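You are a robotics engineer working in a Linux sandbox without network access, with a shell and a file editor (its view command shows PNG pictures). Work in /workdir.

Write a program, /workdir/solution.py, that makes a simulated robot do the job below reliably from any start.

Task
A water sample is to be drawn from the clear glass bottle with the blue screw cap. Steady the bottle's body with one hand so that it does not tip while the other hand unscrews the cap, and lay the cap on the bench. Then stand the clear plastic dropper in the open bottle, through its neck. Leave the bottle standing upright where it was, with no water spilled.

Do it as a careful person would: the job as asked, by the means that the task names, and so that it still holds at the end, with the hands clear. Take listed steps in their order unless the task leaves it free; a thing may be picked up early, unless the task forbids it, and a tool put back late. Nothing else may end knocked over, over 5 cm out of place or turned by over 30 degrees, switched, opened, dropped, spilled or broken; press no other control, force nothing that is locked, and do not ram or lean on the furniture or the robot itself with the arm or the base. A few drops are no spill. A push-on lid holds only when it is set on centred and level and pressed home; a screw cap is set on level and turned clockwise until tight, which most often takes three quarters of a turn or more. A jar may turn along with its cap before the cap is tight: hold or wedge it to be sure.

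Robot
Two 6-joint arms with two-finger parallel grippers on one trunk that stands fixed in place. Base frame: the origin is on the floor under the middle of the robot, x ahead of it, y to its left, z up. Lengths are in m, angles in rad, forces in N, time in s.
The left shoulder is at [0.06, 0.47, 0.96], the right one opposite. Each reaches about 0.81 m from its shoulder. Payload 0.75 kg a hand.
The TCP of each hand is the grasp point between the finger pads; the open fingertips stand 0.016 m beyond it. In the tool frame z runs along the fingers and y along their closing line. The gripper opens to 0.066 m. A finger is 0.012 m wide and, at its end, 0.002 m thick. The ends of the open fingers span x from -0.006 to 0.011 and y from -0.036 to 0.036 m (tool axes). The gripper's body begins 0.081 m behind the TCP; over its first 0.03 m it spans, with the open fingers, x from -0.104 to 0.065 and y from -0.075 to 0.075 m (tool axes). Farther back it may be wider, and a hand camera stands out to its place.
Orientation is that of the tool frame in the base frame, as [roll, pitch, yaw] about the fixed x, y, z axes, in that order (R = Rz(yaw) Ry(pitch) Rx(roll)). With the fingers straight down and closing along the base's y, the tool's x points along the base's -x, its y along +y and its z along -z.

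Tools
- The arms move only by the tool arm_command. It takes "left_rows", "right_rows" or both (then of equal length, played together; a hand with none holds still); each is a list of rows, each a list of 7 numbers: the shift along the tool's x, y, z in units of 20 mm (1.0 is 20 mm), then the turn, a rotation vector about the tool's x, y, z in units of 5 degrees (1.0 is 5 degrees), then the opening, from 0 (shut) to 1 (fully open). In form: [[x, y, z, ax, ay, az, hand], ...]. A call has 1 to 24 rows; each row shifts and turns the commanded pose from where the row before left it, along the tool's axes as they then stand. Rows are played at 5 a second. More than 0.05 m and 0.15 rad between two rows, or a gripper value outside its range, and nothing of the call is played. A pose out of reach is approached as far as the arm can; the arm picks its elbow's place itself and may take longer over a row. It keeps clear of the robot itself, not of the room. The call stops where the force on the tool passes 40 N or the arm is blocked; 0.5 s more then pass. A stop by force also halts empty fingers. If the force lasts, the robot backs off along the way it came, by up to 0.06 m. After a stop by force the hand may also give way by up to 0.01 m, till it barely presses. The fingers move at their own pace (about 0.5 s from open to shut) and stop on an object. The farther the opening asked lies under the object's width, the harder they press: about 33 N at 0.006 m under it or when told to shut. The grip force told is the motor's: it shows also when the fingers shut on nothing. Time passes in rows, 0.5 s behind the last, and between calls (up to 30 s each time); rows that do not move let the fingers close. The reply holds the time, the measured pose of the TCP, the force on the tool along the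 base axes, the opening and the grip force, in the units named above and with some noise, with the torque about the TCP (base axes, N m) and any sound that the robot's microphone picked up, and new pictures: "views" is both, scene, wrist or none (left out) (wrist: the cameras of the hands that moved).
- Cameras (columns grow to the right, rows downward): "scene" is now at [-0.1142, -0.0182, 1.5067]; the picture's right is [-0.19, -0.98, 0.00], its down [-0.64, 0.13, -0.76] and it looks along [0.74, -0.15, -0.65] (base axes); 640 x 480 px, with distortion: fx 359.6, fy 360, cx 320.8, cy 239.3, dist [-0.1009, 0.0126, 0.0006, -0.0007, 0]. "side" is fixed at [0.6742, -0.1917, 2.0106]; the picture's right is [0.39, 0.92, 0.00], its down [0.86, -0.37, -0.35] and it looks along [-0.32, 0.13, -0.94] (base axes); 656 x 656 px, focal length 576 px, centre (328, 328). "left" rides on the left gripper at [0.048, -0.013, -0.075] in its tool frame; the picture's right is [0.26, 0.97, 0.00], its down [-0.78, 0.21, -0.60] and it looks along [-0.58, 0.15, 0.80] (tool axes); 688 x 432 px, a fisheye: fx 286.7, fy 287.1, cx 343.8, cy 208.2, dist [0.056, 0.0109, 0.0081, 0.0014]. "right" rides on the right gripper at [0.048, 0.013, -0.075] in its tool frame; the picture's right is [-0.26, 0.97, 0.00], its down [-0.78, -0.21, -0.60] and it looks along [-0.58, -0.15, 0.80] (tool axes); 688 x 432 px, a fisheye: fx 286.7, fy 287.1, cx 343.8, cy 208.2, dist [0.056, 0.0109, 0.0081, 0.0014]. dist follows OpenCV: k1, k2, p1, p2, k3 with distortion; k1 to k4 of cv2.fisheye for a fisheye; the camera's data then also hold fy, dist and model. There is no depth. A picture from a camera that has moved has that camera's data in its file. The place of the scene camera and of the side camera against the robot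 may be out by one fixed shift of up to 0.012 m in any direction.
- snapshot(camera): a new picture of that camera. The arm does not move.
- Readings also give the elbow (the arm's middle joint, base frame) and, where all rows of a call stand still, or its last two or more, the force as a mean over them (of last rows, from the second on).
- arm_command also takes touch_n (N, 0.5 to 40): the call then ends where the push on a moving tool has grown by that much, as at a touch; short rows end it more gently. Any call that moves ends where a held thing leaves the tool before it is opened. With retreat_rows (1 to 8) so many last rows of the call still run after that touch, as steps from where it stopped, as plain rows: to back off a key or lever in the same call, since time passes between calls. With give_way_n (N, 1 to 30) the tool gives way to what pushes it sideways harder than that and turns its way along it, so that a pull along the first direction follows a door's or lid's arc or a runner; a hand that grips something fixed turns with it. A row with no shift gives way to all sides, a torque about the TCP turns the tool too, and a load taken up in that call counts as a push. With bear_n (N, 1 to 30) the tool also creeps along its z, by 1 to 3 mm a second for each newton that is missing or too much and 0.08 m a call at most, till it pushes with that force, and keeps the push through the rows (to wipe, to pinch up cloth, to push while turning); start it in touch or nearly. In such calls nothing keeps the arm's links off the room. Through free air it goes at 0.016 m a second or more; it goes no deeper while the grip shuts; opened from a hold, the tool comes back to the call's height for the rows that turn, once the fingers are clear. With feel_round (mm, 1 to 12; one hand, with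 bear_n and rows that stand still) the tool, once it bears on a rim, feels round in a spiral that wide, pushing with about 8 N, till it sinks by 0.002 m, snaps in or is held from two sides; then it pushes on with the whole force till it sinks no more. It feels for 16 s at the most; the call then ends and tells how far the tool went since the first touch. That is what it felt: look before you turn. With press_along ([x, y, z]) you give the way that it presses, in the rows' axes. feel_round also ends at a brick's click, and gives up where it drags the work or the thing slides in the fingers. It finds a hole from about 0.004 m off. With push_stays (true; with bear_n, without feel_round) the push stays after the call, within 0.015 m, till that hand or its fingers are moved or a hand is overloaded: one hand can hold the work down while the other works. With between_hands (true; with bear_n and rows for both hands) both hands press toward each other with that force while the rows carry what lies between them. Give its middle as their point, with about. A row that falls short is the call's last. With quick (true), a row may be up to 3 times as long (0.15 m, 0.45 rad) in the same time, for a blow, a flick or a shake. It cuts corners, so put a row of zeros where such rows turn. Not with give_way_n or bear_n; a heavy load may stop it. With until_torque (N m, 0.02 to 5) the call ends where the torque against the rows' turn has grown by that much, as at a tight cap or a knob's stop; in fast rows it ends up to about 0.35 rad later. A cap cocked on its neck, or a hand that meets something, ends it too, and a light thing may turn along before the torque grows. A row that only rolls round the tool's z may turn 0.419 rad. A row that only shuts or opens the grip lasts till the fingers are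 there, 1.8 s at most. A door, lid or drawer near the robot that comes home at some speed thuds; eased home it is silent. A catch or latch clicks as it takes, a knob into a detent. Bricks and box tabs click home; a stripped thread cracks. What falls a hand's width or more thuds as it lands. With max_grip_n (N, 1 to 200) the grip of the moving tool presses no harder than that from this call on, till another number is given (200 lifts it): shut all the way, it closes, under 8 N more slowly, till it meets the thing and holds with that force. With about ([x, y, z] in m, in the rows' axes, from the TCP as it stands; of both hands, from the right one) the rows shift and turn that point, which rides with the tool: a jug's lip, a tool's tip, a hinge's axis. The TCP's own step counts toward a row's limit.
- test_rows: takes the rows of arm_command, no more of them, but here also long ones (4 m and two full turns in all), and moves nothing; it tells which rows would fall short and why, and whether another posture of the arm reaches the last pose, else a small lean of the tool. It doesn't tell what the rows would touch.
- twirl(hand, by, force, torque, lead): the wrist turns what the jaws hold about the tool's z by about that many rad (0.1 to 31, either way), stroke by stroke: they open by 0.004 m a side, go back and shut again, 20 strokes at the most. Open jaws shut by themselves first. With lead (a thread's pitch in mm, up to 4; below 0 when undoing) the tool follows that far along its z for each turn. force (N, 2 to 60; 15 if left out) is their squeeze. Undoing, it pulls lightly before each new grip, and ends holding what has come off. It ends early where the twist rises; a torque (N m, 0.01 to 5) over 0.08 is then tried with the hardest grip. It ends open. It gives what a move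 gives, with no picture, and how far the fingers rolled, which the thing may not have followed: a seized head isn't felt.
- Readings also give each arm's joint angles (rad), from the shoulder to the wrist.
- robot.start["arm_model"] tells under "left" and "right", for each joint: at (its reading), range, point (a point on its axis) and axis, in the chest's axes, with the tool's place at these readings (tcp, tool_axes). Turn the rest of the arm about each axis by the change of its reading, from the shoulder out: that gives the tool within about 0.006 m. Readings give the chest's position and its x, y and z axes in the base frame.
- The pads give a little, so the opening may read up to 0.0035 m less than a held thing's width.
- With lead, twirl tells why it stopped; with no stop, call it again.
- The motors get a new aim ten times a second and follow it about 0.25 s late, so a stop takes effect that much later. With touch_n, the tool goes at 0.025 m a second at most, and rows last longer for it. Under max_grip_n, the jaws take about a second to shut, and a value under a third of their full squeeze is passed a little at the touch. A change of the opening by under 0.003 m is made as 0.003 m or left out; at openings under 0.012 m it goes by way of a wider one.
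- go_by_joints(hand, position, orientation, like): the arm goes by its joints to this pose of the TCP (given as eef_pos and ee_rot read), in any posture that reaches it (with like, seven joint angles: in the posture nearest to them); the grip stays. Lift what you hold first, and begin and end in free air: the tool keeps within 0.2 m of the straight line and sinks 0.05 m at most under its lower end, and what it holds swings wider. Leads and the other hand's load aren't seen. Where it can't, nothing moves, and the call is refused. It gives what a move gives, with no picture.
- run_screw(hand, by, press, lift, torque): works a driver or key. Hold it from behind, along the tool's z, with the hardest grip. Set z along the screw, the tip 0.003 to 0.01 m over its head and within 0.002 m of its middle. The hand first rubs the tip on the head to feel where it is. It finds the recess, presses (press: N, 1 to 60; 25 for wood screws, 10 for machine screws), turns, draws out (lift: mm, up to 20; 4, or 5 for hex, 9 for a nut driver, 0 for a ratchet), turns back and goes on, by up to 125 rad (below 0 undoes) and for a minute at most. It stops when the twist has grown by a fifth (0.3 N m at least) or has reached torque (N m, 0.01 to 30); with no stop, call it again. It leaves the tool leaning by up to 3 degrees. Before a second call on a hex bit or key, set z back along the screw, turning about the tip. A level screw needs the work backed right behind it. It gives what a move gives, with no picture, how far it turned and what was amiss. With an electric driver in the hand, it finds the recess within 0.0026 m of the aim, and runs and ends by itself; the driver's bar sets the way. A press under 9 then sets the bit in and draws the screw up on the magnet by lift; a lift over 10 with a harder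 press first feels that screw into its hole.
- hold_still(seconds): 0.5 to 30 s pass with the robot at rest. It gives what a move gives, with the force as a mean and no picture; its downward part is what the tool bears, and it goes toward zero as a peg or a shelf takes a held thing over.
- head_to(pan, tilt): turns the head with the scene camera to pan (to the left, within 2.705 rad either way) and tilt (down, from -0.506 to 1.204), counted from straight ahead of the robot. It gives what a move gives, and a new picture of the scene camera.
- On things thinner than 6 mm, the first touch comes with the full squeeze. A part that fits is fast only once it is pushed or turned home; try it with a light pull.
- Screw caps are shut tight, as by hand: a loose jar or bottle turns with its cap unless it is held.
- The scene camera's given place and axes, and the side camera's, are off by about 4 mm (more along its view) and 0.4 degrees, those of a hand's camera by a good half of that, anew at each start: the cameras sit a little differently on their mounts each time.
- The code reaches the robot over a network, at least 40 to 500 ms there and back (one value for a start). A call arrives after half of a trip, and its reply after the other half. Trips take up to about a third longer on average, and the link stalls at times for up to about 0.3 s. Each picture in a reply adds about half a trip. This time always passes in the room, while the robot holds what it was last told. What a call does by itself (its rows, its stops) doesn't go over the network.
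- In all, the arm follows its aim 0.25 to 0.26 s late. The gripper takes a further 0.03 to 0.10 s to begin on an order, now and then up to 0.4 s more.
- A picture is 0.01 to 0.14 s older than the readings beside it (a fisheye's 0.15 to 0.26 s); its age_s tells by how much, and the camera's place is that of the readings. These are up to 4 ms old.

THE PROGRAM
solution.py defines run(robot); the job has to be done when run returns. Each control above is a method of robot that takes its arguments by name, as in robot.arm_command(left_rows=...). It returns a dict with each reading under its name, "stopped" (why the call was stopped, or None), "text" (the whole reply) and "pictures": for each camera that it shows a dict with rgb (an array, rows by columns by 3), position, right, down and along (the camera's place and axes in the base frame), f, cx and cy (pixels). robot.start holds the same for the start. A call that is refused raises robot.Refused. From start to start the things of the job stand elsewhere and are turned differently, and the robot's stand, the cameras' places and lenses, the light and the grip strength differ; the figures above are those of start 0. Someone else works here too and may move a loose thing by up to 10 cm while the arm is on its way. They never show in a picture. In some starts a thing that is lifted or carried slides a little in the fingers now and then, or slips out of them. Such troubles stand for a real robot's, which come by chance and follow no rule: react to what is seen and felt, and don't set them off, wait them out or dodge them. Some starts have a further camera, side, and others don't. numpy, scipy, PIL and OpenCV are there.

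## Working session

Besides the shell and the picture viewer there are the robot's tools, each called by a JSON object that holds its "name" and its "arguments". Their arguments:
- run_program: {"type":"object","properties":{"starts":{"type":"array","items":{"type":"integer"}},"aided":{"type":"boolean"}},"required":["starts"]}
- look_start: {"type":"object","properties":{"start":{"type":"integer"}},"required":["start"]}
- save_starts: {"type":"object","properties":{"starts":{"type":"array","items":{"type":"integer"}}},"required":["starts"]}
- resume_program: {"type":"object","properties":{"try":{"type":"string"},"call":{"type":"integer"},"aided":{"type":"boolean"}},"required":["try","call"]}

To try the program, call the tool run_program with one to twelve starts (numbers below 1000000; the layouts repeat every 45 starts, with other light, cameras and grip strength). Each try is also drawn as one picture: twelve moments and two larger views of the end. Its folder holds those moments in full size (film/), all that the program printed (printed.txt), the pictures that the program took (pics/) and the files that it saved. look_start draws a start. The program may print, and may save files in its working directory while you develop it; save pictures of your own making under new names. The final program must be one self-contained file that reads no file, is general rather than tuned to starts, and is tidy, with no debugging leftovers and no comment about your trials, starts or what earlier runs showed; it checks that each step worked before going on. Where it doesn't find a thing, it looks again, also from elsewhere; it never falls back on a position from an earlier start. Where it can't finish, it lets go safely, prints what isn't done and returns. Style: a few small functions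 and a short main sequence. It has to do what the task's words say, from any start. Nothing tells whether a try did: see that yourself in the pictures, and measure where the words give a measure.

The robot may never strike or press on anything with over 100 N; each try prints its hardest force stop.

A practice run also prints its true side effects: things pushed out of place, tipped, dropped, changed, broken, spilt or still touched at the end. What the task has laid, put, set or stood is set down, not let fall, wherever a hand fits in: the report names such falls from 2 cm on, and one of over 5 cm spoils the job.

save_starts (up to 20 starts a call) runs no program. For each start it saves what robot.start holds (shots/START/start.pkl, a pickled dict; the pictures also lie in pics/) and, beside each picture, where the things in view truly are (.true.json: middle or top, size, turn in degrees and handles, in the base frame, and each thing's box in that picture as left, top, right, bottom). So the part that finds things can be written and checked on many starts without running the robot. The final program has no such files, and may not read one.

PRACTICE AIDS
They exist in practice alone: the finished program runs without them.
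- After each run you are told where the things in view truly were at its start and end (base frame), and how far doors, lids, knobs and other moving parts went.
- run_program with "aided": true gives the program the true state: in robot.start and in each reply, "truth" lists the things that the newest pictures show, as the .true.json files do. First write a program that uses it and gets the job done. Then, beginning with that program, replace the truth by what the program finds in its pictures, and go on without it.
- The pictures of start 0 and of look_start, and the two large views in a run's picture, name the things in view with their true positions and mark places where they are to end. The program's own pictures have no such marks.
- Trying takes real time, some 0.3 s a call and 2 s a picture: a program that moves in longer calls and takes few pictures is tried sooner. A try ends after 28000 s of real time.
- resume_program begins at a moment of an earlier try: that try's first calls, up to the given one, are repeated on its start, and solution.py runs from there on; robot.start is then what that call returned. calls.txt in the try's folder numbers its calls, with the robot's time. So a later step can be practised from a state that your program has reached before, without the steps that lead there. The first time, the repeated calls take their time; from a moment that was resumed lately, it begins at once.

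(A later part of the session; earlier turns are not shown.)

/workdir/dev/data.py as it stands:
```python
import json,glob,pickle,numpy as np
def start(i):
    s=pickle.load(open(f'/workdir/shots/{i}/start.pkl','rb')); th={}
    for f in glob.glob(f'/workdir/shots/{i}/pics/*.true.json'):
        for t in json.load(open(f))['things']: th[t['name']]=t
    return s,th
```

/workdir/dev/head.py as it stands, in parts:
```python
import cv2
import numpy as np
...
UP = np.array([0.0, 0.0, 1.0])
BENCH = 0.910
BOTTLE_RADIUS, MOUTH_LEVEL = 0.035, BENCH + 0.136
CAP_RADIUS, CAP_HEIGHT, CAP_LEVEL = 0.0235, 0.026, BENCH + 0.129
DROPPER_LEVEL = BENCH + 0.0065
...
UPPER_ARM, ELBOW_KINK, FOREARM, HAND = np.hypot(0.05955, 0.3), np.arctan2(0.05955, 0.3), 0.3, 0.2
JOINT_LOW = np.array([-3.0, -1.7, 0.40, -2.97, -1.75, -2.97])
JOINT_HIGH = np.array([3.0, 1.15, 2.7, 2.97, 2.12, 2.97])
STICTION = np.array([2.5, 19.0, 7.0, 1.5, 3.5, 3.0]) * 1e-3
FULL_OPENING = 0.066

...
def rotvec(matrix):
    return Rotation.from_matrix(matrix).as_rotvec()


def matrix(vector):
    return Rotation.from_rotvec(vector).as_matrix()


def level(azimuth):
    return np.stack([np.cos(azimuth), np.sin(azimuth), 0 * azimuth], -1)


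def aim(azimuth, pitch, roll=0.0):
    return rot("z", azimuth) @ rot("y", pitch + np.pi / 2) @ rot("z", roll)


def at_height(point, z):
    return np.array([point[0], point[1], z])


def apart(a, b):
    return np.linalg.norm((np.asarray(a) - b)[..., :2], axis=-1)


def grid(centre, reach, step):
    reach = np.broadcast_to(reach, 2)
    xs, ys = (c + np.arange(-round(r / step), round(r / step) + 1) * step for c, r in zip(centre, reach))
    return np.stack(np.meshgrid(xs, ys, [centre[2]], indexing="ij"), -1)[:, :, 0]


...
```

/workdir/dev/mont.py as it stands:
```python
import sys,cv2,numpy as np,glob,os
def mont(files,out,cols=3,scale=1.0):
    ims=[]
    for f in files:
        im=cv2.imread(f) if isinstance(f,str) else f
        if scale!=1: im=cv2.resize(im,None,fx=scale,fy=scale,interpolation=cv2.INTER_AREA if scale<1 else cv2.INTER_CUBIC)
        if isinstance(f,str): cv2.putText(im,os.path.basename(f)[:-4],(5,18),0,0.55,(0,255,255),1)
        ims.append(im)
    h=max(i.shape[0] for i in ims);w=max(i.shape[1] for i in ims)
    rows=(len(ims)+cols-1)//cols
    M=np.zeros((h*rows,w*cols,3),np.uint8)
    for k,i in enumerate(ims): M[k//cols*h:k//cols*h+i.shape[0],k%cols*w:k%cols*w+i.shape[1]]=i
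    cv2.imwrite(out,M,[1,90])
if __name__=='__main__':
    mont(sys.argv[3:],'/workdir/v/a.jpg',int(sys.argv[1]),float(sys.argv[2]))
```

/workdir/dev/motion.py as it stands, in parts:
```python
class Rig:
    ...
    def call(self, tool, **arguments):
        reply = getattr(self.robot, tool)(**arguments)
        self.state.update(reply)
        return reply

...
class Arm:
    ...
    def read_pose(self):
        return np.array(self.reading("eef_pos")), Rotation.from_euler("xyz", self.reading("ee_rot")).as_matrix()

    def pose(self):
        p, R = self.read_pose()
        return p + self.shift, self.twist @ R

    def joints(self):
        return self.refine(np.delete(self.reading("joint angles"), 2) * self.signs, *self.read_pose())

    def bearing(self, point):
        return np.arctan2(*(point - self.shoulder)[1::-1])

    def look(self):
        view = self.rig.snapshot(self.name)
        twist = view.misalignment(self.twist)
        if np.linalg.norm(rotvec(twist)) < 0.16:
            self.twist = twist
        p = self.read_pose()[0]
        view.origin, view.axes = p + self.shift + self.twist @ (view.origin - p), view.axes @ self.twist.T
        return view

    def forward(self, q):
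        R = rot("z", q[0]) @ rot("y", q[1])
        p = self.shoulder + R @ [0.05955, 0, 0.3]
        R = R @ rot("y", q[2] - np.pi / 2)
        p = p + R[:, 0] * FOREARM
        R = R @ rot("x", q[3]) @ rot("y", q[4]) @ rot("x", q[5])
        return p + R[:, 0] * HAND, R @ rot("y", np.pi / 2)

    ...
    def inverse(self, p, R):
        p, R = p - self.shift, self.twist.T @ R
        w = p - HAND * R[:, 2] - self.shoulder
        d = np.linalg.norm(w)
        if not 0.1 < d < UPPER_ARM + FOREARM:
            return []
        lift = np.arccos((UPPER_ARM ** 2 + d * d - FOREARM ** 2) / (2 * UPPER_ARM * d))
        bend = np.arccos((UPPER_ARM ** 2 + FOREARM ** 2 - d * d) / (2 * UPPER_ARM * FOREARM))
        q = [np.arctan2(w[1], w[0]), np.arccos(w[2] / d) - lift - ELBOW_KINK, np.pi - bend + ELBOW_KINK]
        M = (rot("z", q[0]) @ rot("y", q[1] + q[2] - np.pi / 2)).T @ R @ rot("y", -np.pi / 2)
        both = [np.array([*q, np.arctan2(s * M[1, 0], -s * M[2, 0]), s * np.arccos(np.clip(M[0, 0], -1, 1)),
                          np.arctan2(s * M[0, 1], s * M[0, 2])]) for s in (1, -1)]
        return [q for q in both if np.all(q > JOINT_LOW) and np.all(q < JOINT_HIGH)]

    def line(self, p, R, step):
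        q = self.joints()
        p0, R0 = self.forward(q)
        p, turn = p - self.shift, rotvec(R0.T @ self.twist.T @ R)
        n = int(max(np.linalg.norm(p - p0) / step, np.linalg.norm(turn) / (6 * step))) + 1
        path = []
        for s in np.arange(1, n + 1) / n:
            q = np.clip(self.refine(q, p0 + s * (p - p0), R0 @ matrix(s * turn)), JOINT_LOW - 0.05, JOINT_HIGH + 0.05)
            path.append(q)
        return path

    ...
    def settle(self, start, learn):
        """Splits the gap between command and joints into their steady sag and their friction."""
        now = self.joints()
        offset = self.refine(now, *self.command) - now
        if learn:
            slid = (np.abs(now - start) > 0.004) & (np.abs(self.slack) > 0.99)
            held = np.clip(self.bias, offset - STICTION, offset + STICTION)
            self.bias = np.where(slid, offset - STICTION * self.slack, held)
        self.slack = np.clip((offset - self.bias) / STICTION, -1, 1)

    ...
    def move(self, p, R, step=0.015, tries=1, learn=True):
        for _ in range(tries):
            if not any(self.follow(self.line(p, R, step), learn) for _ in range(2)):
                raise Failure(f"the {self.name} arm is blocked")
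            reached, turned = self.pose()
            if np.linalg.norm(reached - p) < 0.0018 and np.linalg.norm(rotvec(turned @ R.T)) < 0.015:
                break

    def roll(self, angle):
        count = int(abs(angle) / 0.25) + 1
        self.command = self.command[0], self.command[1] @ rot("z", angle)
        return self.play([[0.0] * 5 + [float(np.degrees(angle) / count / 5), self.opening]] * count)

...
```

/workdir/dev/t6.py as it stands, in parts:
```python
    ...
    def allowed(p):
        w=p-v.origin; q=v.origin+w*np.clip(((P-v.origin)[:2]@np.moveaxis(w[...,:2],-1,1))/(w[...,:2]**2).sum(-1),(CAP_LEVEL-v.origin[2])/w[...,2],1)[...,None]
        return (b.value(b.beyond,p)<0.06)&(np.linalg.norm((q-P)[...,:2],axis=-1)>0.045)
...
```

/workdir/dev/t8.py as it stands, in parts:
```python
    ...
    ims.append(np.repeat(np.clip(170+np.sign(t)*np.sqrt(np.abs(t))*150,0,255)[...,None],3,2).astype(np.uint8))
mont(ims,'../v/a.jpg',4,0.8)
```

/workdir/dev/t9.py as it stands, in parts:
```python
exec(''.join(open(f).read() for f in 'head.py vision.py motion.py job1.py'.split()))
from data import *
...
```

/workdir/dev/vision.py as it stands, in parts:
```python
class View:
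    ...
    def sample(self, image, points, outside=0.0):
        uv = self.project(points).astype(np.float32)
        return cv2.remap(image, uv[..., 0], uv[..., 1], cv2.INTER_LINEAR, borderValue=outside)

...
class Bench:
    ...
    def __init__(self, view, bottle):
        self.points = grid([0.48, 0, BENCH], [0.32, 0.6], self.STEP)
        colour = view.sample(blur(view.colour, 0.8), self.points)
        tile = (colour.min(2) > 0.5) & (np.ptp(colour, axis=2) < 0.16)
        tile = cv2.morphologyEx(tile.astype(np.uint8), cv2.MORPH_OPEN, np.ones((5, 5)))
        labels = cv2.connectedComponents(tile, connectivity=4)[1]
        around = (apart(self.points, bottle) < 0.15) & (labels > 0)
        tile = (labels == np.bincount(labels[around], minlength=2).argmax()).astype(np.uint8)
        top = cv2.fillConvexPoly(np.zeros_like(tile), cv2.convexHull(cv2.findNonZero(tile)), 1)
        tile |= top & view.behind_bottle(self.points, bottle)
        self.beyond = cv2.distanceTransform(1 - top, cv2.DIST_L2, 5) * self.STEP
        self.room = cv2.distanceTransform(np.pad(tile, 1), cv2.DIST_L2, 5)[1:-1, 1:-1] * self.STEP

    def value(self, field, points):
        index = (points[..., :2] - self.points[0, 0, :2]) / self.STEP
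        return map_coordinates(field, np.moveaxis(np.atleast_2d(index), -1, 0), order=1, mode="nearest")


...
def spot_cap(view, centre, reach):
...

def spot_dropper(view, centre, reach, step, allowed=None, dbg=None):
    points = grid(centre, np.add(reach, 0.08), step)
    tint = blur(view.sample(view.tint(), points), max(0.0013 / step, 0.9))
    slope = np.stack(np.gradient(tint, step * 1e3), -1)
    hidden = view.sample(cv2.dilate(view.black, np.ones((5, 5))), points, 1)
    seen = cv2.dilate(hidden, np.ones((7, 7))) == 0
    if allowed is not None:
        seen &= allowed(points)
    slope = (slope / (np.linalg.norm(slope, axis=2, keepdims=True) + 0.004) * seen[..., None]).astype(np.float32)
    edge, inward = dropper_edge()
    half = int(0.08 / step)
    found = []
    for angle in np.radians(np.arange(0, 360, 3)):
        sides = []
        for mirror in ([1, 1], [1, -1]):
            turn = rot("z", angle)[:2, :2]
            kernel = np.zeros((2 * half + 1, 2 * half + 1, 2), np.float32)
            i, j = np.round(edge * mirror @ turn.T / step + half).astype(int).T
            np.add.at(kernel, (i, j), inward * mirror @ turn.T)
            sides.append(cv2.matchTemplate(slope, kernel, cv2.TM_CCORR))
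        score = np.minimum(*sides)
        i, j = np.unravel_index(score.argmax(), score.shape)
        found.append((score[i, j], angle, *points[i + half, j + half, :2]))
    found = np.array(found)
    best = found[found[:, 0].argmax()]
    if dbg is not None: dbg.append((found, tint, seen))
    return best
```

View /workdir/v/a.jpg

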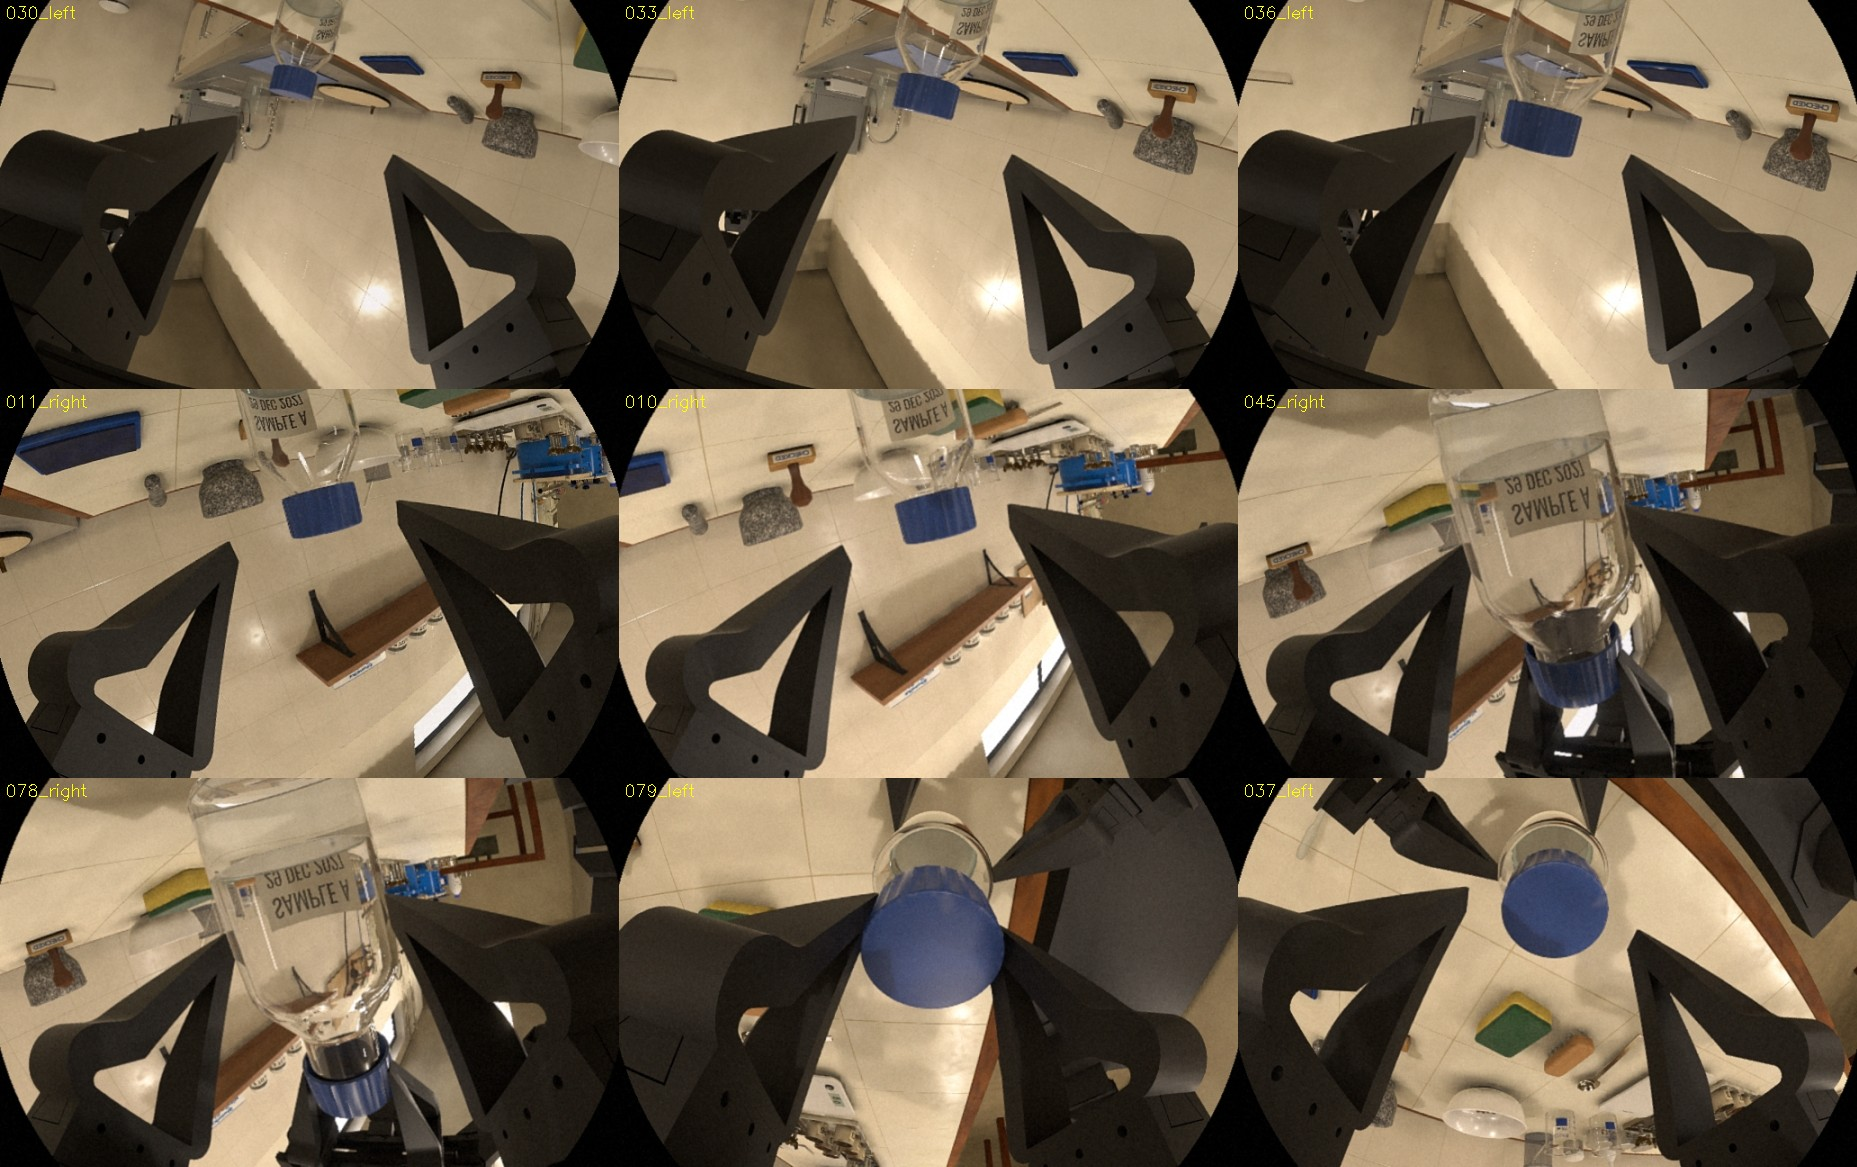

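```bash
cd /workdir/dev; python3 - <<'E'
s=open('motion.py').read()
s=s.replace('''    def pose(self):
        p, R = self.read_pose()
        return p + self.shift, self.twist @ R
''','''    def as_read(self, p, R):
        read = self.twist.T @ R
        return p - self.shift + HAND * (read - R)[:, 2], read

    def pose(self):
        p, read = self.read_pose()
        R = self.twist @ read
        return p + self.shift + HAND * (R - read)[:, 2], R
''')
s=s.replace('''        p = self.read_pose()[0]
        view.origin, view.axes = p + self.shift + self.twist @ (view.origin - p), view.axes @ self.twist.T
''','''        view.origin = self.pose()[0] + self.twist @ (view.origin - self.read_pose()[0])
        view.axes = view.axes @ self.twist.T
''')
s=s.replace("p, R = p - self.shift, self.twist.T @ R\n","p, R = self.as_read(p, R)\n")
s=s.replace('''        p0, R0 = self.forward(q)
        p, turn = p - self.shift, rotvec(R0.T @ self.twist.T @ R)
''','''        (p0, R0), (p, R) = self.forward(q), self.as_read(p, R)
        turn = rotvec(R0.T @ R)
''')
s=s.replace("self.bias = np.where(slid, offset - STICTION * self.slack, held)","self.bias = np.clip(np.where(slid, offset - STICTION * self.slack, held), -MOST_SAG, MOST_SAG)")
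s=s.replace('''    def roll(self''','''    def travel(self, q):
        start, (p, R) = self.joints(), self.forward(q)
        reply = self.rig.call("go_by_joints", hand=self.name, position=p.tolist(),
                              orientation=Rotation.from_matrix(R).as_euler("xyz").tolist(),
                              like=np.insert(q * self.signs, 2, 0).tolist())
        self.command, self.slack = self.read_pose() if reply["stopped"] else (p, R), np.sign(q - start)
        self.settle(start, not reply["stopped"])

    def roll(self''')
open('motion.py','w').write(s)
s=open('head.py').read()
s=s.replace("FULL_OPENING =","MOST_SAG = np.array([15, 60, 40, 15, 25, 15]) * 1e-3\nFULL_OPENING =")
open('head.py','w').write(s)
E
cat > job2.py <<'E'
BULB_GRIP, FINGER_REACH = -0.064, 0.016
HAND_BOXES = np.array([[[-0.012, -0.036, -0.03], [0.014, 0.036, 0.016]],
                       [[-0.022, -0.07, -0.081], [0.025, 0.07, -0.03]],
                       [[-0.104, -0.03, -0.15], [0.065, 0.03, -0.075]],
                       [[-0.04, -0.075, -0.2], [0.04, 0.075, -0.081]]])


def clearance(p, R, bottle):
    heights = BENCH + np.linspace(0.02, 0.125, 8)
    local = (np.array([at_height(bottle, z) for z in heights]) - p) @ R
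    outside = np.maximum(HAND_BOXES[:, :1] - local, local - HAND_BOXES[:, 1:]).clip(0)
    return (np.linalg.norm(outside, axis=2) - np.interp(heights - BENCH, [0.085, 0.115], [BOTTLE_RADIUS, 0.02])).min()


def posture(arm, poses):
    """Joints for the first pose from which the arm can pass through all of them, and the strain of doing so."""
    best = None, np.inf
    for first in arm.inverse(*poses[0]):
        path = [first]
        for pose in poses[1:]:
            path += [q for q in arm.inverse(*pose) if np.abs(q - path[-1]).max() < 0.9][:1]
        if len(path) == len(poses):
            path = np.array(path)
            margin = np.minimum(path - JOINT_LOW, JOINT_HIGH - path)
            wanted = np.array([0.2, 0.2, 0.5, 0.2, 0.2, 0.2])
            strain = 3 * (wanted - margin).clip(0).max() + 3 * (0.3 - np.abs(path[:, 4]).min()).clip(0)
            strain += 0.1 * np.abs(first[3])
            best = min(best, (first, strain), key=lambda option: option[1])
    return best


def pick_poses(arm, dropper, along, lean, side, turn=0.0):
    centre, heading = dropper
    R = matrix(side * level(heading)) @ aim(heading + turn, np.pi / 2 - lean)
    grip = centre + along * level(heading) - (FINGER_REACH - 0.0065) * R[:, 2]
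    above = grip + 0.17 * UP - 0.07 * level(arm.bearing(grip))
    return [(above, R), (grip - 0.07 * R[:, 2], R), (grip, R)]


def insert_poses(arm, bottle, lean, swing):
    azimuth = arm.bearing(bottle) + swing
    R = aim(azimuth, lean, np.pi)
    grip = bottle - (FINGER_REACH - 0.0065) * R[:, 2]
    return [(at_height(grip - back * level(azimuth), MOUTH_LEVEL + z), R)
            for back, z in ((0.08, 0.175), (0, 0.16), (0, 0.09), (0, 0.02))]


def plan_insert(arm, bottle, lean):
    return min(((posture(arm, insert_poses(arm, bottle, lean, swing))[1] + 0.2 * abs(swing), swing)
                for swing in (-0.9, -0.6, -0.35, 0.35, 0.6, 0.9)))


def pick_strain(arm, dropper, bottle, grip):
    poses = pick_poses(arm, dropper, *grip)
    strain = posture(arm, poses)[1]
    if np.isfinite(strain):
        way = np.vstack([np.linspace(poses[0][0], poses[1][0], 4), poses[2][0]])
        strain += 100 * (0.022 - min(clearance(p, poses[0][1], bottle) for p in way)).clip(0)
    return strain + 2 * abs(grip[2])


def plan_pick(arms, dropper, bottle):
    options = []
    for arm in arms:
        for lean in (0.0, 0.17, 0.35, 0.52, 0.7):
            ahead = plan_insert(arm, bottle, lean)[0] + 0.5 * abs(lean - 0.25)
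            for side in (0, -0.15, 0.15, -0.3, 0.3):
                grip = BULB_GRIP, lean, side
                options.append((ahead + pick_strain(arm, dropper, bottle, grip), arm, grip))
    return min(options, key=lambda option: option[0])


E
cat > t10.py <<'E'
import time
exec(''.join(open(f).read() for f in 'head.py vision.py motion.py job1.py job2.py'.split()))
from data import *
class Rb: pass
np.set_printoptions(precision=2,suppress=True,linewidth=200)
for i in range(45):
    s,th=start(i); rb=Rb(); rb.start=s; rig=Rig(rb); arms=[Arm(rig,'left'),Arm(rig,'right')]
    d=th['dropper']; B=at_height(th['lab bottle']['centre'],CAP_LEVEL)
    D=(at_height(d['centre'],DROPPER_LEVEL),np.radians(d['yaw'])); t=time.time()
    c,a,g=plan_pick(arms,D,B); t=time.time()-t
    if np.isfinite(c):
        P=pick_poses(a,D,*g); ci,sw=plan_insert(a,B,g[1])
        print(i,'%.2f'%c,a.name[0],g[1:],'clear %.3f'%clearance(*P[2],B),'q',posture(a,P[::-1])[0],'ins %.2f'%ci,sw,posture(a,insert_poses(a,B,g[1],sw))[0],'t %.2f'%t)
    else: print(i,'none')
E
python3 t10.py
```

```text
0 2.67 r (0.0, -0.3) clear 0.005 q [ 0.79  0.64  1.09 -0.11  1.13 -1.19] ins 0.21 -0.35 [ 0.9   0.01  1.69  1.4  -0.64  1.79] t 0.02
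1 0.60 r (0.17, -0.15) clear 0.085 q [ 0.58  0.64  1.08  0.23  1.41 -2.26] ins 0.19 -0.35 [ 1.09  0.2   1.32 -1.21  0.62 -1.89] t 0.02
2 0.23 r (0.35, 0) clear 0.060 q [ 0.9   0.59  1.2  -0.18  1.05  0.55] ins 0.16 -0.35 [ 0.86  0.04  1.42 -0.9   0.75 -2.16] t 0.02
3 0.37 r (0.0, 0) clear 0.135 q [ 0.7  -0.16  2.21 -0.    1.09  0.05] ins 0.21 -0.35 [ 1.15 -0.19  1.91  1.39 -0.7   1.8 ] t 0.03
4 none
5 1.38 r (0.35, -0.3) clear 0.062 q [ 0.84  0.84  0.76  0.25  1.15 -1.32] ins 0.16 -0.35 [ 0.86  0.1   1.35 -0.88  0.76 -2.19] t 0.02
6 0.24 l (0.17, 0) clear 0.053 q [-0.98  0.5   1.31 -0.03  1.16  0.18] ins 0.19 -0.35 [-0.62  0.17  1.37 -1.23  0.62 -1.87] t 0.03
7 0.24 r (0.35, 0) clear 0.118 q [ 1.26  0.05  2.02 -0.38  0.94  1.28] ins 0.16 0.35 [ 0.67 -0.06  1.54  0.94  0.76  2.12] t 0.04
8 0.33 l (0.0, 0) clear 0.064 q [-1.01  0.61  1.11  0.    1.42 -1.88] ins 0.21 -0.35 [-0.42 -0.02  1.73  1.39 -0.65  1.79] t 0.03
9 0.33 r (0.0, 0) clear 0.086 q [ 0.9   0.6   1.13 -0.    1.41  1.96] ins 0.21 -0.35 [ 0.86  0.02  1.68  1.4  -0.64  1.78] t 0.02
10 0.92 r (0.0, 0) clear 0.029 q [ 0.59  0.63  1.08 -0.    1.43  2.96] ins 0.21 -0.35 [ 1.14 -0.1   1.82  1.39 -0.67  1.81] t 0.02
11 0.23 r (0.35, 0) clear 0.211 q [ 1.18  0.49  1.37 -0.23  1.    0.68] ins 0.16 -0.35 [ 0.84  0.1   1.34 -0.88  0.76 -2.19] t 0.03
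12 0.25 r (0.17, 0) clear 0.088 q [ 0.8  -0.07  2.13  0.06  0.92 -0.31] ins 0.20 -0.35 [ 0.95 -0.37  1.96 -1.35  0.77 -1.72] t 0.03
13 0.24 l (0.35, 0) clear 0.046 q [-0.66  0.47  1.4  -0.36  1.32  1.75] ins 0.16 0.35 [-1.02  0.08  1.38  0.89  0.75  2.18] t 0.04
14 0.34 l (0.0, 0) clear 0.116 q [-1.1   0.34  1.55 -0.    1.24  0.14] ins 0.22 -0.35 [-0.78  0.26  1.36  1.5  -0.58  1.66] t 0.04
15 0.24 l (0.35, 0) clear 0.101 q [-1.24  0.28  1.69  0.36  1.01 -1.21] ins 0.16 0.35 [-1.2   0.14  1.3   0.87  0.76  2.21] t 0.04
16 0.60 r (0.35, -0.15) clear 0.030 q [ 0.87  0.73  0.95  0.15  1.11 -0.82] ins 0.16 0.35 [0.43 0.13 1.3  0.87 0.76 2.21] t 0.02
17 1.49 r (0.0, 0.3) clear 0.051 q [ 0.93  0.8   0.81 -0.04  1.24  1.72] ins 0.21 0.35 [ 0.28 -0.1   1.82 -1.39 -0.67 -1.8 ] t 0.02
18 2.42 l (0.0, -0.15) clear 0.218 q [-1.13  0.81  0.77  0.15  1.53 -2.9 ] ins 0.54 0.35 [-0.86  0.33  1.24 -1.56 -0.57 -1.59] t 0.02
19 0.50 l (0.0, 0) clear 0.126 q [-1.01  0.41  1.46  0.    1.28 -0.94] ins 0.38 -0.35 [-0.67  0.31  1.28  1.54 -0.57  1.61] t 0.04
20 2.15 l (0.0, -0.3) clear 0.090 q [-0.97  0.9   0.61  0.01  1.33 -1.6 ] ins 0.21 -0.35 [-0.3  -0.01  1.71  1.39 -0.65  1.79] t 0.03
21 0.96 r (0.0, 0.3) clear 0.089 q [ 0.96  0.63  1.11 -0.26  1.23  2.58] ins 0.21 0.35 [ 0.31  0.03  1.66 -1.4  -0.63 -1.78] t 0.02
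22 0.24 l (0.35, 0) clear 0.166 q [-1.21  0.44  1.45  0.37  1.28 -1.7 ] ins 0.16 0.35 [-0.9   0.07  1.39  0.89  0.75  2.17] t 0.04
23 0.25 r (0.35, 0) clear 0.088 q [ 0.55  0.38  1.55  0.37  1.23 -1.67] ins 0.16 -0.35 [ 1.24 -0.04  1.52 -0.93  0.76 -2.13] t 0.03
24 0.35 r (0.0, 0) clear 0.134 q [ 0.96  0.39  1.48  0.    1.27 -0.92] ins 0.22 -0.35 [ 1.1   0.29  1.31  1.52 -0.58  1.63] t 0.03
25 0.68 l (0.0, 0.15) clear 0.154 q [-0.58  0.63  1.09 -0.11  1.32  2.36] ins 0.24 -0.35 [-0.72  0.3   1.3   1.53 -0.58  1.62] t 0.02
26 1.31 r (0.0, -0.3) clear 0.065 q [ 0.79  0.76  0.88  0.13  1.23 -2.03] ins 0.21 0.35 [ 0.3   0.09  1.59 -1.42 -0.62 -1.76] t 0.01
27 0.24 l (0.35, 0) clear 0.128 q [-0.96  0.1   1.95  0.36  0.9  -1.13] ins 0.16 -0.35 [-0.28 -0.05  1.53 -0.93  0.76 -2.12] t 0.02
28 0.55 r (0.35, 0.15) clear 0.258 q [ 1.17  0.67  1.06 -0.38  1.37  1.91] ins 0.16 -0.35 [ 0.67  0.08  1.38 -0.89  0.75 -2.18] t 0.03
29 0.42 r (0.7, 0) clear 0.098 q [ 1.15  0.73  1.06 -0.72  1.36  1.66] ins 0.13 -0.35 [ 0.96 -0.33  1.61 -0.55  1.18 -2.42] t 0.03
30 1.51 l (0.0, 0.3) clear 0.016 q [-0.85  0.64  1.1  -0.17  1.16  2.19] ins 0.21 -0.35 [-0.58  0.14  1.52  1.44 -0.61  1.73] t 0.02
31 0.23 r (0.35, 0) clear 0.110 q [ 0.91  0.6   1.17  0.27  1.13 -0.85] ins 0.16 -0.35 [ 0.86  0.13  1.31 -0.87  0.76 -2.2 ] t 0.02
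32 none
33 0.23 r (0.17, 0) clear 0.110 q [ 1.09  0.28  1.66  0.02  1.03 -0.11] ins 0.19 0.35 [0.72 0.2  1.33 1.21 0.62 1.89] t 0.03
34 0.59 r (0.0, 0) clear 0.114 q [ 0.92  0.65  1.04 -0.    1.45  2.84] ins 0.21 -0.35 [ 0.83 -0.05  1.76  1.39 -0.66  1.8 ] t 0.02
35 0.23 r (0.35, 0) clear 0.111 q [ 0.98  0.03  2.04 -0.19  0.75  0.5 ] ins 0.16 -0.35 [ 1.02 -0.03  1.51 -0.93  0.76 -2.13] t 0.03
36 0.57 l (0.17, -0.15) clear 0.229 q [-1.06  0.66  1.05  0.21  1.34 -1.88] ins 0.20 -0.35 [-0.14  0.07  1.5  -1.28  0.63 -1.81] t 0.03
37 0.33 r (0.0, 0) clear 0.022 q [ 0.93  0.53  1.26 -0.    1.36  2.43] ins 0.21 0.35 [ 0.51 -0.03  1.73 -1.39 -0.65 -1.8 ] t 0.04
38 1.94 l (0.0, 0.3) clear 0.048 q [-0.71  0.87  0.67 -0.04  1.3   1.72] ins 0.21 -0.35 [-0.25  0.13  1.53  1.43 -0.61  1.74] t 0.01
39 5.39 l (0.0, 0.3) clear -0.015 q [-0.67  0.83  0.75 -0.17  1.32  2.18] ins 0.21 -0.35 [-0.32  0.07  1.61  1.41 -0.62  1.77] t 0.01
40 1.21 r (0.17, -0.3) clear 0.020 q [ 0.88  0.74  0.93 -0.05  1.13 -0.93] ins 0.20 -0.35 [ 0.96 -0.08  1.68 -1.33  0.66 -1.74] t 0.02
41 0.85 r (0.35, 0.3) clear 0.270 q [ 1.33  0.73  0.98 -0.43  1.26  1.95] ins 0.16 -0.35 [ 0.82  0.13  1.31 -0.87  0.76 -2.2 ] t 0.02
42 0.91 r (0.0, 0) clear 0.028 q [ 0.78  0.55  1.21 -0.    1.38  2.96] ins 0.21 -0.35 [ 1.05  0.05  1.64  1.41 -0.63  1.77] t 0.02
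43 0.24 r (0.35, 0) clear 0.035 q [ 0.79  0.64  1.1   0.35  1.32 -1.39] ins 0.16 -0.35 [ 0.92  0.11  1.34 -0.88  0.76 -2.19] t 0.02
44 5.08 l (0.0, -0.3) clear -0.011 q [-0.83  0.77  0.86  0.29  1.45 -2.95] ins 0.21 -0.35 [-0.34  0.02  1.68  1.4  -0.64  1.78] t 0.02
```

```bash
cd /workdir/dev; python3 - <<'E'
s=open('vision.py').read()
s=s.replace("def spot_dropper(view, centre, reach, step, allowed=None, dbg=None):\n","def spot_dropper(view, centre, reach, allowed, step=0.002):\n")
s=s.replace('''    seen = cv2.dilate(hidden, np.ones((7, 7))) == 0
    if allowed is not None:
        seen &= allowed(points)
''','''    seen = (cv2.dilate(hidden, np.ones((5, 5))) == 0) & allowed(points)
''')
a=s.index("        found.append((score[i, j]")
s=s[:a]+'''        found.append((score[i, j], points[i + half, j + half], angle))
    score, *dropper = max(found, key=lambda candidate: candidate[0])
    print("   dropper score %.2f" % score)
    return dropper if score > 0.38 else None


'''
s=s.replace('''        tile = (colour.min(2) > 0.5) & (np.ptp(colour, axis=2) < 0.16)
''','''        tile = (colour.min(2) > 0.45) & (np.ptp(colour, axis=2) < 0.16)
''')
s=s.replace('''        self.beyond = cv2.distanceTransform(1 - top, cv2.DIST_L2, 5) * self.STEP
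        self.room = cv2.distanceTransform(np.pad(tile, 1), cv2.DIST_L2, 5)[1:-1, 1:-1] * self.STEP
''','''        things = cv2.erode(top, np.ones((7, 7))) & (1 - tile)
        self.room = self.distance(tile)
        self.bare = (self.distance(1 - top) < 0.05) & (self.distance(1 - things) > 0.012)

    def distance(self, mask):
        return cv2.distanceTransform(mask, cv2.DIST_L2, 5) * self.STEP
''')
open('vision.py','w').write(s)
E
cat > plan.py <<'E'
HOLD_LEVEL, HOLD_PITCH, HOLD_DEPTH = BENCH + 0.073, 0.36, 0.027
BULB_GRIP, FINGER_REACH, GRIP_DEPTH = -0.064, 0.016, 0.0095
HAND_BOXES = np.array([[[-0.012, -0.036, -0.03], [0.014, 0.036, 0.016]],
                       [[-0.022, -0.07, -0.081], [0.025, 0.07, -0.03]],
                       [[-0.104, -0.03, -0.15], [0.065, 0.03, -0.075]],
                       [[-0.04, -0.075, -0.2], [0.04, 0.075, -0.081]]])


def cheapest(options):
    return min(options, key=lambda option: option[0])


def off_segment(points, a, b):
    share = ((points - a) * (b - a))[..., :2].sum(-1) / (apart(a, b) ** 2 + 1e-9)
    return apart(points, a + np.clip(share, 0, 1)[..., None] * (b - a))


def dropper_points(dropper):
    return dropper[0] + np.linspace(-0.0775, 0.0775, 9)[:, None] * level(dropper[1])


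def clearance(p, R, bottle):
    heights = np.linspace(0.02, 0.125, 8)
    local = (at_height(bottle, BENCH) + heights[:, None] * UP - p) @ R
    outside = np.maximum(HAND_BOXES[:, :1] - local, local - HAND_BOXES[:, 1:]).clip(0)
    return (np.linalg.norm(outside, axis=2) - np.interp(heights, [0.085, 0.115], [BOTTLE_RADIUS, 0.02])).min()


def posture(arm, poses):
    """The strain of passing through all the poses, and the joints to begin with."""
    options = [(np.inf, None)]
    for first in arm.inverse(*poses[0]):
        path = [first]
        for pose in poses[1:]:
            path += [q for q in arm.inverse(*pose) if np.abs(q - path[-1]).max() < 0.9][:1]
        if len(path) == len(poses):
            margin = np.minimum(path - JOINT_LOW, JOINT_HIGH - path)
            cramped = ([0.2, 0.2, 0.5, 0.2, 0.2, 0.2] - margin).max()
            straight_wrist = 0.3 - np.abs(path)[:, 4].min()
            options.append((3 * max(cramped, straight_wrist, 0) + 0.1 * abs(first[3]), first))
    return cheapest(options)


def hold_pose(arm, bottle, back=HOLD_DEPTH, z=HOLD_LEVEL, pitch=HOLD_PITCH):
    azimuth = np.arctan2(*(arm.twist @ aim(arm.bearing(bottle), HOLD_PITCH))[1::-1, 2])
    return at_height(bottle - back * level(azimuth), z), aim(azimuth, pitch)


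def pick_poses(arm, dropper, along, lean, side, turn):
    centre, heading = dropper
    R = matrix(side * level(heading)) @ aim(heading + turn, np.pi / 2 - lean)
    grip = centre + along * level(heading) - GRIP_DEPTH * R[:, 2]
    return [(grip + 0.17 * UP - 0.07 * level(arm.bearing(grip)), R), (grip - 0.06 * R[:, 2], R), (grip, R)]


def insert_poses(arm, bottle, lean, swing):
    azimuth = arm.bearing(bottle) + swing
    R = aim(azimuth, lean, np.pi)
    return [(at_height(bottle - back * level(azimuth), MOUTH_LEVEL + z) - GRIP_DEPTH * R[:, 2], R)
            for back, z in ((0.06, 0.175), (0, 0.16), (0, 0.09), (0, 0.018))]


def plan_spot(arms, bench, bottle, dropper):
    options = [(np.inf, None, None, None, None)]
    for twister, holder in (arms, arms[::-1]):
        carrier = holder if apart(bottle, holder.shoulder) < 0.76 else twister
        for spot in np.vstack([bottle, grid([0.42, 0, CAP_LEVEL], [0.1, 0.26], 0.01).reshape(-1, 3)]):
            if 0.43 < apart(spot, twister.shoulder) < 0.478 and apart(spot, holder.shoulder) < 0.76 \
                    and apart(bottle, carrier.shoulder) < 0.79:
                room = bench.value(bench.room, np.linspace(bottle, spot, 20))
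                crowding = 3 * (np.linspace(min(room[0], 0.06), 0.06, 20) - room).max().clip(0)
                crowding += (0.065 - off_segment(dropper_points(dropper), bottle, spot).min()).clip(0)
                effort = apart(bottle, spot) + apart(spot, holder.shoulder) / 2 + 0.25 * (carrier is twister)
                options.append((effort + 20 * crowding, spot, carrier, holder, twister))
    return cheapest(options)[1:]


def plan_cap_place(arm, bench, bottle, home, dropper):
    """A free place off the dropper, off the bottle's way home and off the hand's way to the bottle."""
    places = grid([0.42, 0, BENCH], [0.16, 0.4], 0.01).reshape(-1, 3)
    to_hand = arm.shoulder if apart(bottle, home) > 0.03 else bottle
    lack = np.max([apart(places, arm.shoulder) - 0.52, 0.05 - bench.value(bench.room, places),
                   0.14 - apart(places, bottle), 0.1 - off_segment(places, bottle, home),
                   0.09 - off_segment(places, bottle, to_hand), 0.09 - off_segment(places, home, to_hand),
                   0.1 - apart(places[:, None], dropper_points(dropper)).min(1)], axis=0)
    return places[(20 * lack.clip(0) + apart(places, bottle)).argmin()]


def plan_insert(arm, bottle, lean):
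    return min((posture(arm, insert_poses(arm, bottle, lean, swing))[0] + 0.2 * abs(swing), swing)
               for swing in (-0.9, -0.6, -0.35, 0.35, 0.6, 0.9))


def pick_strain(arm, dropper, bottle, grip):
    poses = pick_poses(arm, dropper, *grip)
    strain = posture(arm, poses)[0]
    if np.isfinite(strain):
        way = np.vstack([np.linspace(poses[0][0], poses[1][0], 4), poses[2][0]])
        strain += 100 * max(0.022 - min(clearance(p, poses[0][1], bottle) for p in way), 0)
    return strain + 2 * abs(grip[2])


def plan_pick(arms, dropper, bottle):
    options = []
    for arm, lean in product(arms, (0.0, 0.17, 0.35, 0.52, 0.7)):
        ahead = plan_insert(arm, bottle, lean)[0] + 0.5 * abs(lean - 0.25)
        grips = [(BULB_GRIP, lean, side, 0) for side in (0, -0.15, 0.15)]
        options += [(ahead + pick_strain(arm, dropper, bottle, grip), arm, grip) for grip in grips]
    return cheapest(options)


def plan_fetch(arms, dropper, bottle):
    grips = product((-0.055, -0.02, 0.015), (0.0, 0.25, 0.5, 0.7), (0, -0.15, 0.15, -0.3, 0.3), (0, np.pi))
    return cheapest([(pick_strain(arm, dropper, bottle, grip) + 3 * abs(grip[0] + 0.055) + 0.2 * grip[1], arm, grip)
                     for grip in grips for arm in arms])


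def plan_lay(arms, arm, grip, bench, dropper, bottle, cap):
    """The nearest place to lay the dropper from which it can be taken for the bottle."""
    centre, heading = dropper
    moves = product(grid(centre, 0.24, 0.03).reshape(-1, 3), (0, -0.4, 0.4, -0.8, 0.8, -1.2, 1.2))
    options = [(np.inf, None)]
    for place, turn in sorted(moves, key=lambda move: apart(move[0], centre) + 0.08 * abs(move[1])):
        way = [(centre + s * (place - centre), heading + s * turn) for s in np.linspace(0, 1, 5)]
        points = np.array([dropper_points(step) for step in way])
        if bench.value(bench.room, points[-1]).min() < 0.025 or apart(points[-1], cap).min() < 0.065 \
                or apart(points[1:], bottle).min() < 0.06:
            continue
        poses = [pick_poses(arm, step, *grip)[2] for step in way]
        strain = posture(arm, poses)[0] - posture(arm, poses[:1])[0] + pick_strain(arm, way[-1], bottle, grip) - 2 * abs(grip[2])
        if strain < 0.8 and min(clearance(*pose, bottle) for pose in poses[1:]) > 0.015:
            options.append((max(strain, plan_pick(arms, way[-1], bottle)[0]), way[-1]))
            if options[-1][0] < 0.4:
                break
    return cheapest(options)[1]


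E
sed -i 's/^import cv2$/from itertools import product\n\nimport cv2/' head.py
cat > t10.py <<'E'
import time
exec(''.join(open(f).read() for f in 'head.py vision.py motion.py plan.py'.split()))
from data import *
from mont import mont
class Rb: pass
np.set_printoptions(precision=2,suppress=True,linewidth=200)
ims=[]
for i in range(45):
    s,th=start(i); rb=Rb(); rb.start=s; rig=Rig(rb); arms=[Arm(rig,'left'),Arm(rig,'right')]
    v=View(s['pictures']['scene']); d=th['dropper']; B=spot_cap(v,np.array([0.52,0,CAP_LEVEL]),[0.24,0.36]); b=Bench(v,B)
    D=(at_height(d['centre'],DROPPER_LEVEL),np.radians(d['yaw'])); t=time.time()
    B=at_height(th['lab bottle']['centre'],CAP_LEVEL)
    spot,K,H,T=plan_spot(arms,b,B,D); cap=plan_cap_place(T,b,B if K is H else spot,B,D)
    c,a,g=plan_pick(arms,D,B); D2=None; txt='%.2f %s %s'%(c,a.name[0],g[1:3])
    if c>0.8:
        c,a,g=plan_fetch(arms,D,B); D2=plan_lay(arms,a,g,b,D,B,cap); txt+=' | fetch %.2f %s %s'%(c,a.name[0],np.round(g,3))
        if D2 is not None: c,a,g=plan_pick(arms,D2,B); txt+=' -> %.2f %s %s'%(c,a.name[0],g[1:3])
        else: txt+=' NONE'
    print(i,'K',K.name[0],'H',H.name[0],txt,'t %.1f'%(time.time()-t))
    pts=grid([0.48,0.02,BENCH],[0.28,0.40],0.0025)
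    im=(v.sample(v.rgb,pts)[:,:,::-1]*(0.6+0.4*(b.value(b.room,pts)>0))[...,None]).astype(np.uint8).copy()
    q=lambda p:tuple(np.round((np.array(p)[:2]-pts[0,0,:2])/0.0025).astype(int)[::-1])
    for DD,col in((D,(0,0,255)),(D2,(255,0,255))):
        if DD is not None: P=dropper_points(DD); cv2.line(im,q(P[0]),q(P[-1]),col,2); cv2.line(im,q(P[0]),q(P[2]),col,5)
    cv2.circle(im,q(B),14,(255,0,0),2); cv2.circle(im,q(spot),14,(0,160,0) if K is H else (0,140,255),2); cv2.line(im,q(B),q(spot),(0,160,0)); cv2.circle(im,q(cap),9,(255,0,0),-1)
    im=im[::-1,::-1].copy(); cv2.putText(im,str(i),(5,20),0,0.7,(0,255,255),2); ims.append(im)
mont(ims,'../v/a.jpg',7,0.85)
E
python3 t10.py
```

```text
0 K r H r 3.59 r (0.0, -0.15) | fetch 0.16 l [-0.06  0.7   0.    3.14] -> 0.23 r (0.35, 0) t 0.3
1 K r H r 0.53 r (0.0, 0) t 0.0
2 K r H l 0.22 r (0.35, 0) t 0.0
3 K l H l 0.36 r (0.0, 0) t 0.0
4 K r H r inf l (0.0, 0) | fetch 0.35 l [0.01 0.5  0.   3.14] -> 0.55 r (0.0, 0) t 1.3
5 K r H l 2.28 r (0.52, -0.15) | fetch 0.06 l [-0.06  0.25  0.    3.14] -> 0.37 r (0.35, 0) t 0.4
6 K r H r 0.23 l (0.17, 0) t 0.0
7 K r H r 0.24 r (0.35, 0) t 0.0
8 K l H l 0.33 l (0.0, 0) t 0.0
9 K r H r 0.34 r (0.0, 0) t 0.0
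10 K l H l 0.92 r (0.0, 0) | fetch 0.00 r [-0.06  0.    0.    3.14] -> 0.65 r (0.0, -0.15) t 0.4
11 K r H l 0.22 r (0.35, 0) t 0.0
12 K r H r 0.25 r (0.17, 0) t 0.0
13 K l H l 0.24 l (0.35, 0) t 0.0
14 K l H l 0.35 l (0.0, 0) t 0.0
15 K l H l 0.23 l (0.35, 0) t 0.0
16 K l H l 0.60 r (0.35, -0.15) t 0.0
17 K r H l inf l (0.0, 0) | fetch 0.11 l [-0.06  0.5   0.    0.  ] -> 0.36 r (0.52, 0) t 1.5
18 K l H r 2.16 l (0.0, -0.15) | fetch 0.02 r [-0.06  0.    0.    0.  ] -> 2.21 l (0.0, -0.15) t 0.6
19 K l H l 0.50 l (0.0, 0) t 0.0
20 K l H r inf l (0.0, 0) | fetch 0.06 r [-0.06  0.25  0.    0.  ] -> 0.32 l (0.52, 0) t 0.7
21 K r H l 0.95 r (0.0, 0.15) | fetch 0.07 r [-0.06  0.25  0.    3.14] -> 0.34 r (0.0, 0) t 0.3
22 K r H r 0.24 l (0.35, 0) t 0.0
23 K r H r 0.24 r (0.35, 0) t 0.0
24 K r H r 0.35 r (0.0, 0) t 0.0
25 K l H l 0.68 l (0.0, 0.15) t 0.0
26 K r H l inf l (0.0, 0) | fetch 0.19 l [-0.06  0.7   0.    3.14] -> 0.24 r (0.35, 0) t 0.4
27 K l H l 0.24 l (0.35, 0) t 0.0
28 K r H l 0.54 r (0.35, 0.15) t 0.0
29 K r H l 0.37 r (0.52, 0) t 0.0
30 K l H l 2.94 l (0.0, 0.15) | fetch 0.14 r [-0.06  0.5   0.    3.14] -> 0.25 l (0.17, 0) t 0.1
31 K r H r 0.23 r (0.35, 0) t 0.0
32 K l H l inf l (0.0, 0) | fetch 0.12 r [-0.06  0.5   0.    3.14] -> 0.34 r (0.0, 0) t 0.4
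33 K r H r 0.23 r (0.17, 0) t 0.0
34 K r H r 0.54 r (0.0, 0) t 0.0
35 K r H r 0.22 r (0.35, 0) t 0.0
36 K l H r 0.55 l (0.17, -0.15) t 0.1
37 K r H r 0.33 r (0.0, 0) t 0.0
38 K l H r inf l (0.0, 0) | fetch 0.25 r [-0.06  0.7   0.    3.14] -> 0.36 l (0.35, 0) t 0.5
39 K l H r inf l (0.0, 0) | fetch 0.22 l [-0.06  0.7   0.    3.14] -> 0.24 l (0.35, 0) t 0.5
40 K l H l 2.57 r (0.17, -0.15) | fetch 0.13 l [-0.06  0.5   0.    3.14] -> 0.24 r (0.35, 0) t 0.3
41 K r H r 1.42 r (0.0, 0.15) | fetch 0.00 l [-0.06  0.    0.    3.14] -> 0.24 r (0.35, 0) t 0.3
42 K r H r 0.92 r (0.0, 0) | fetch 0.06 r [-0.06  0.25  0.    3.14] -> 0.34 r (0.0, 0) t 0.2
43 K l H l 0.24 r (0.35, 0) t 0.0
44 K l H l 5.92 l (0.0, -0.15) | fetch 0.21 l [0.01 0.   0.   0.  ] -> 0.34 l (0.0, 0) t 0.3
```

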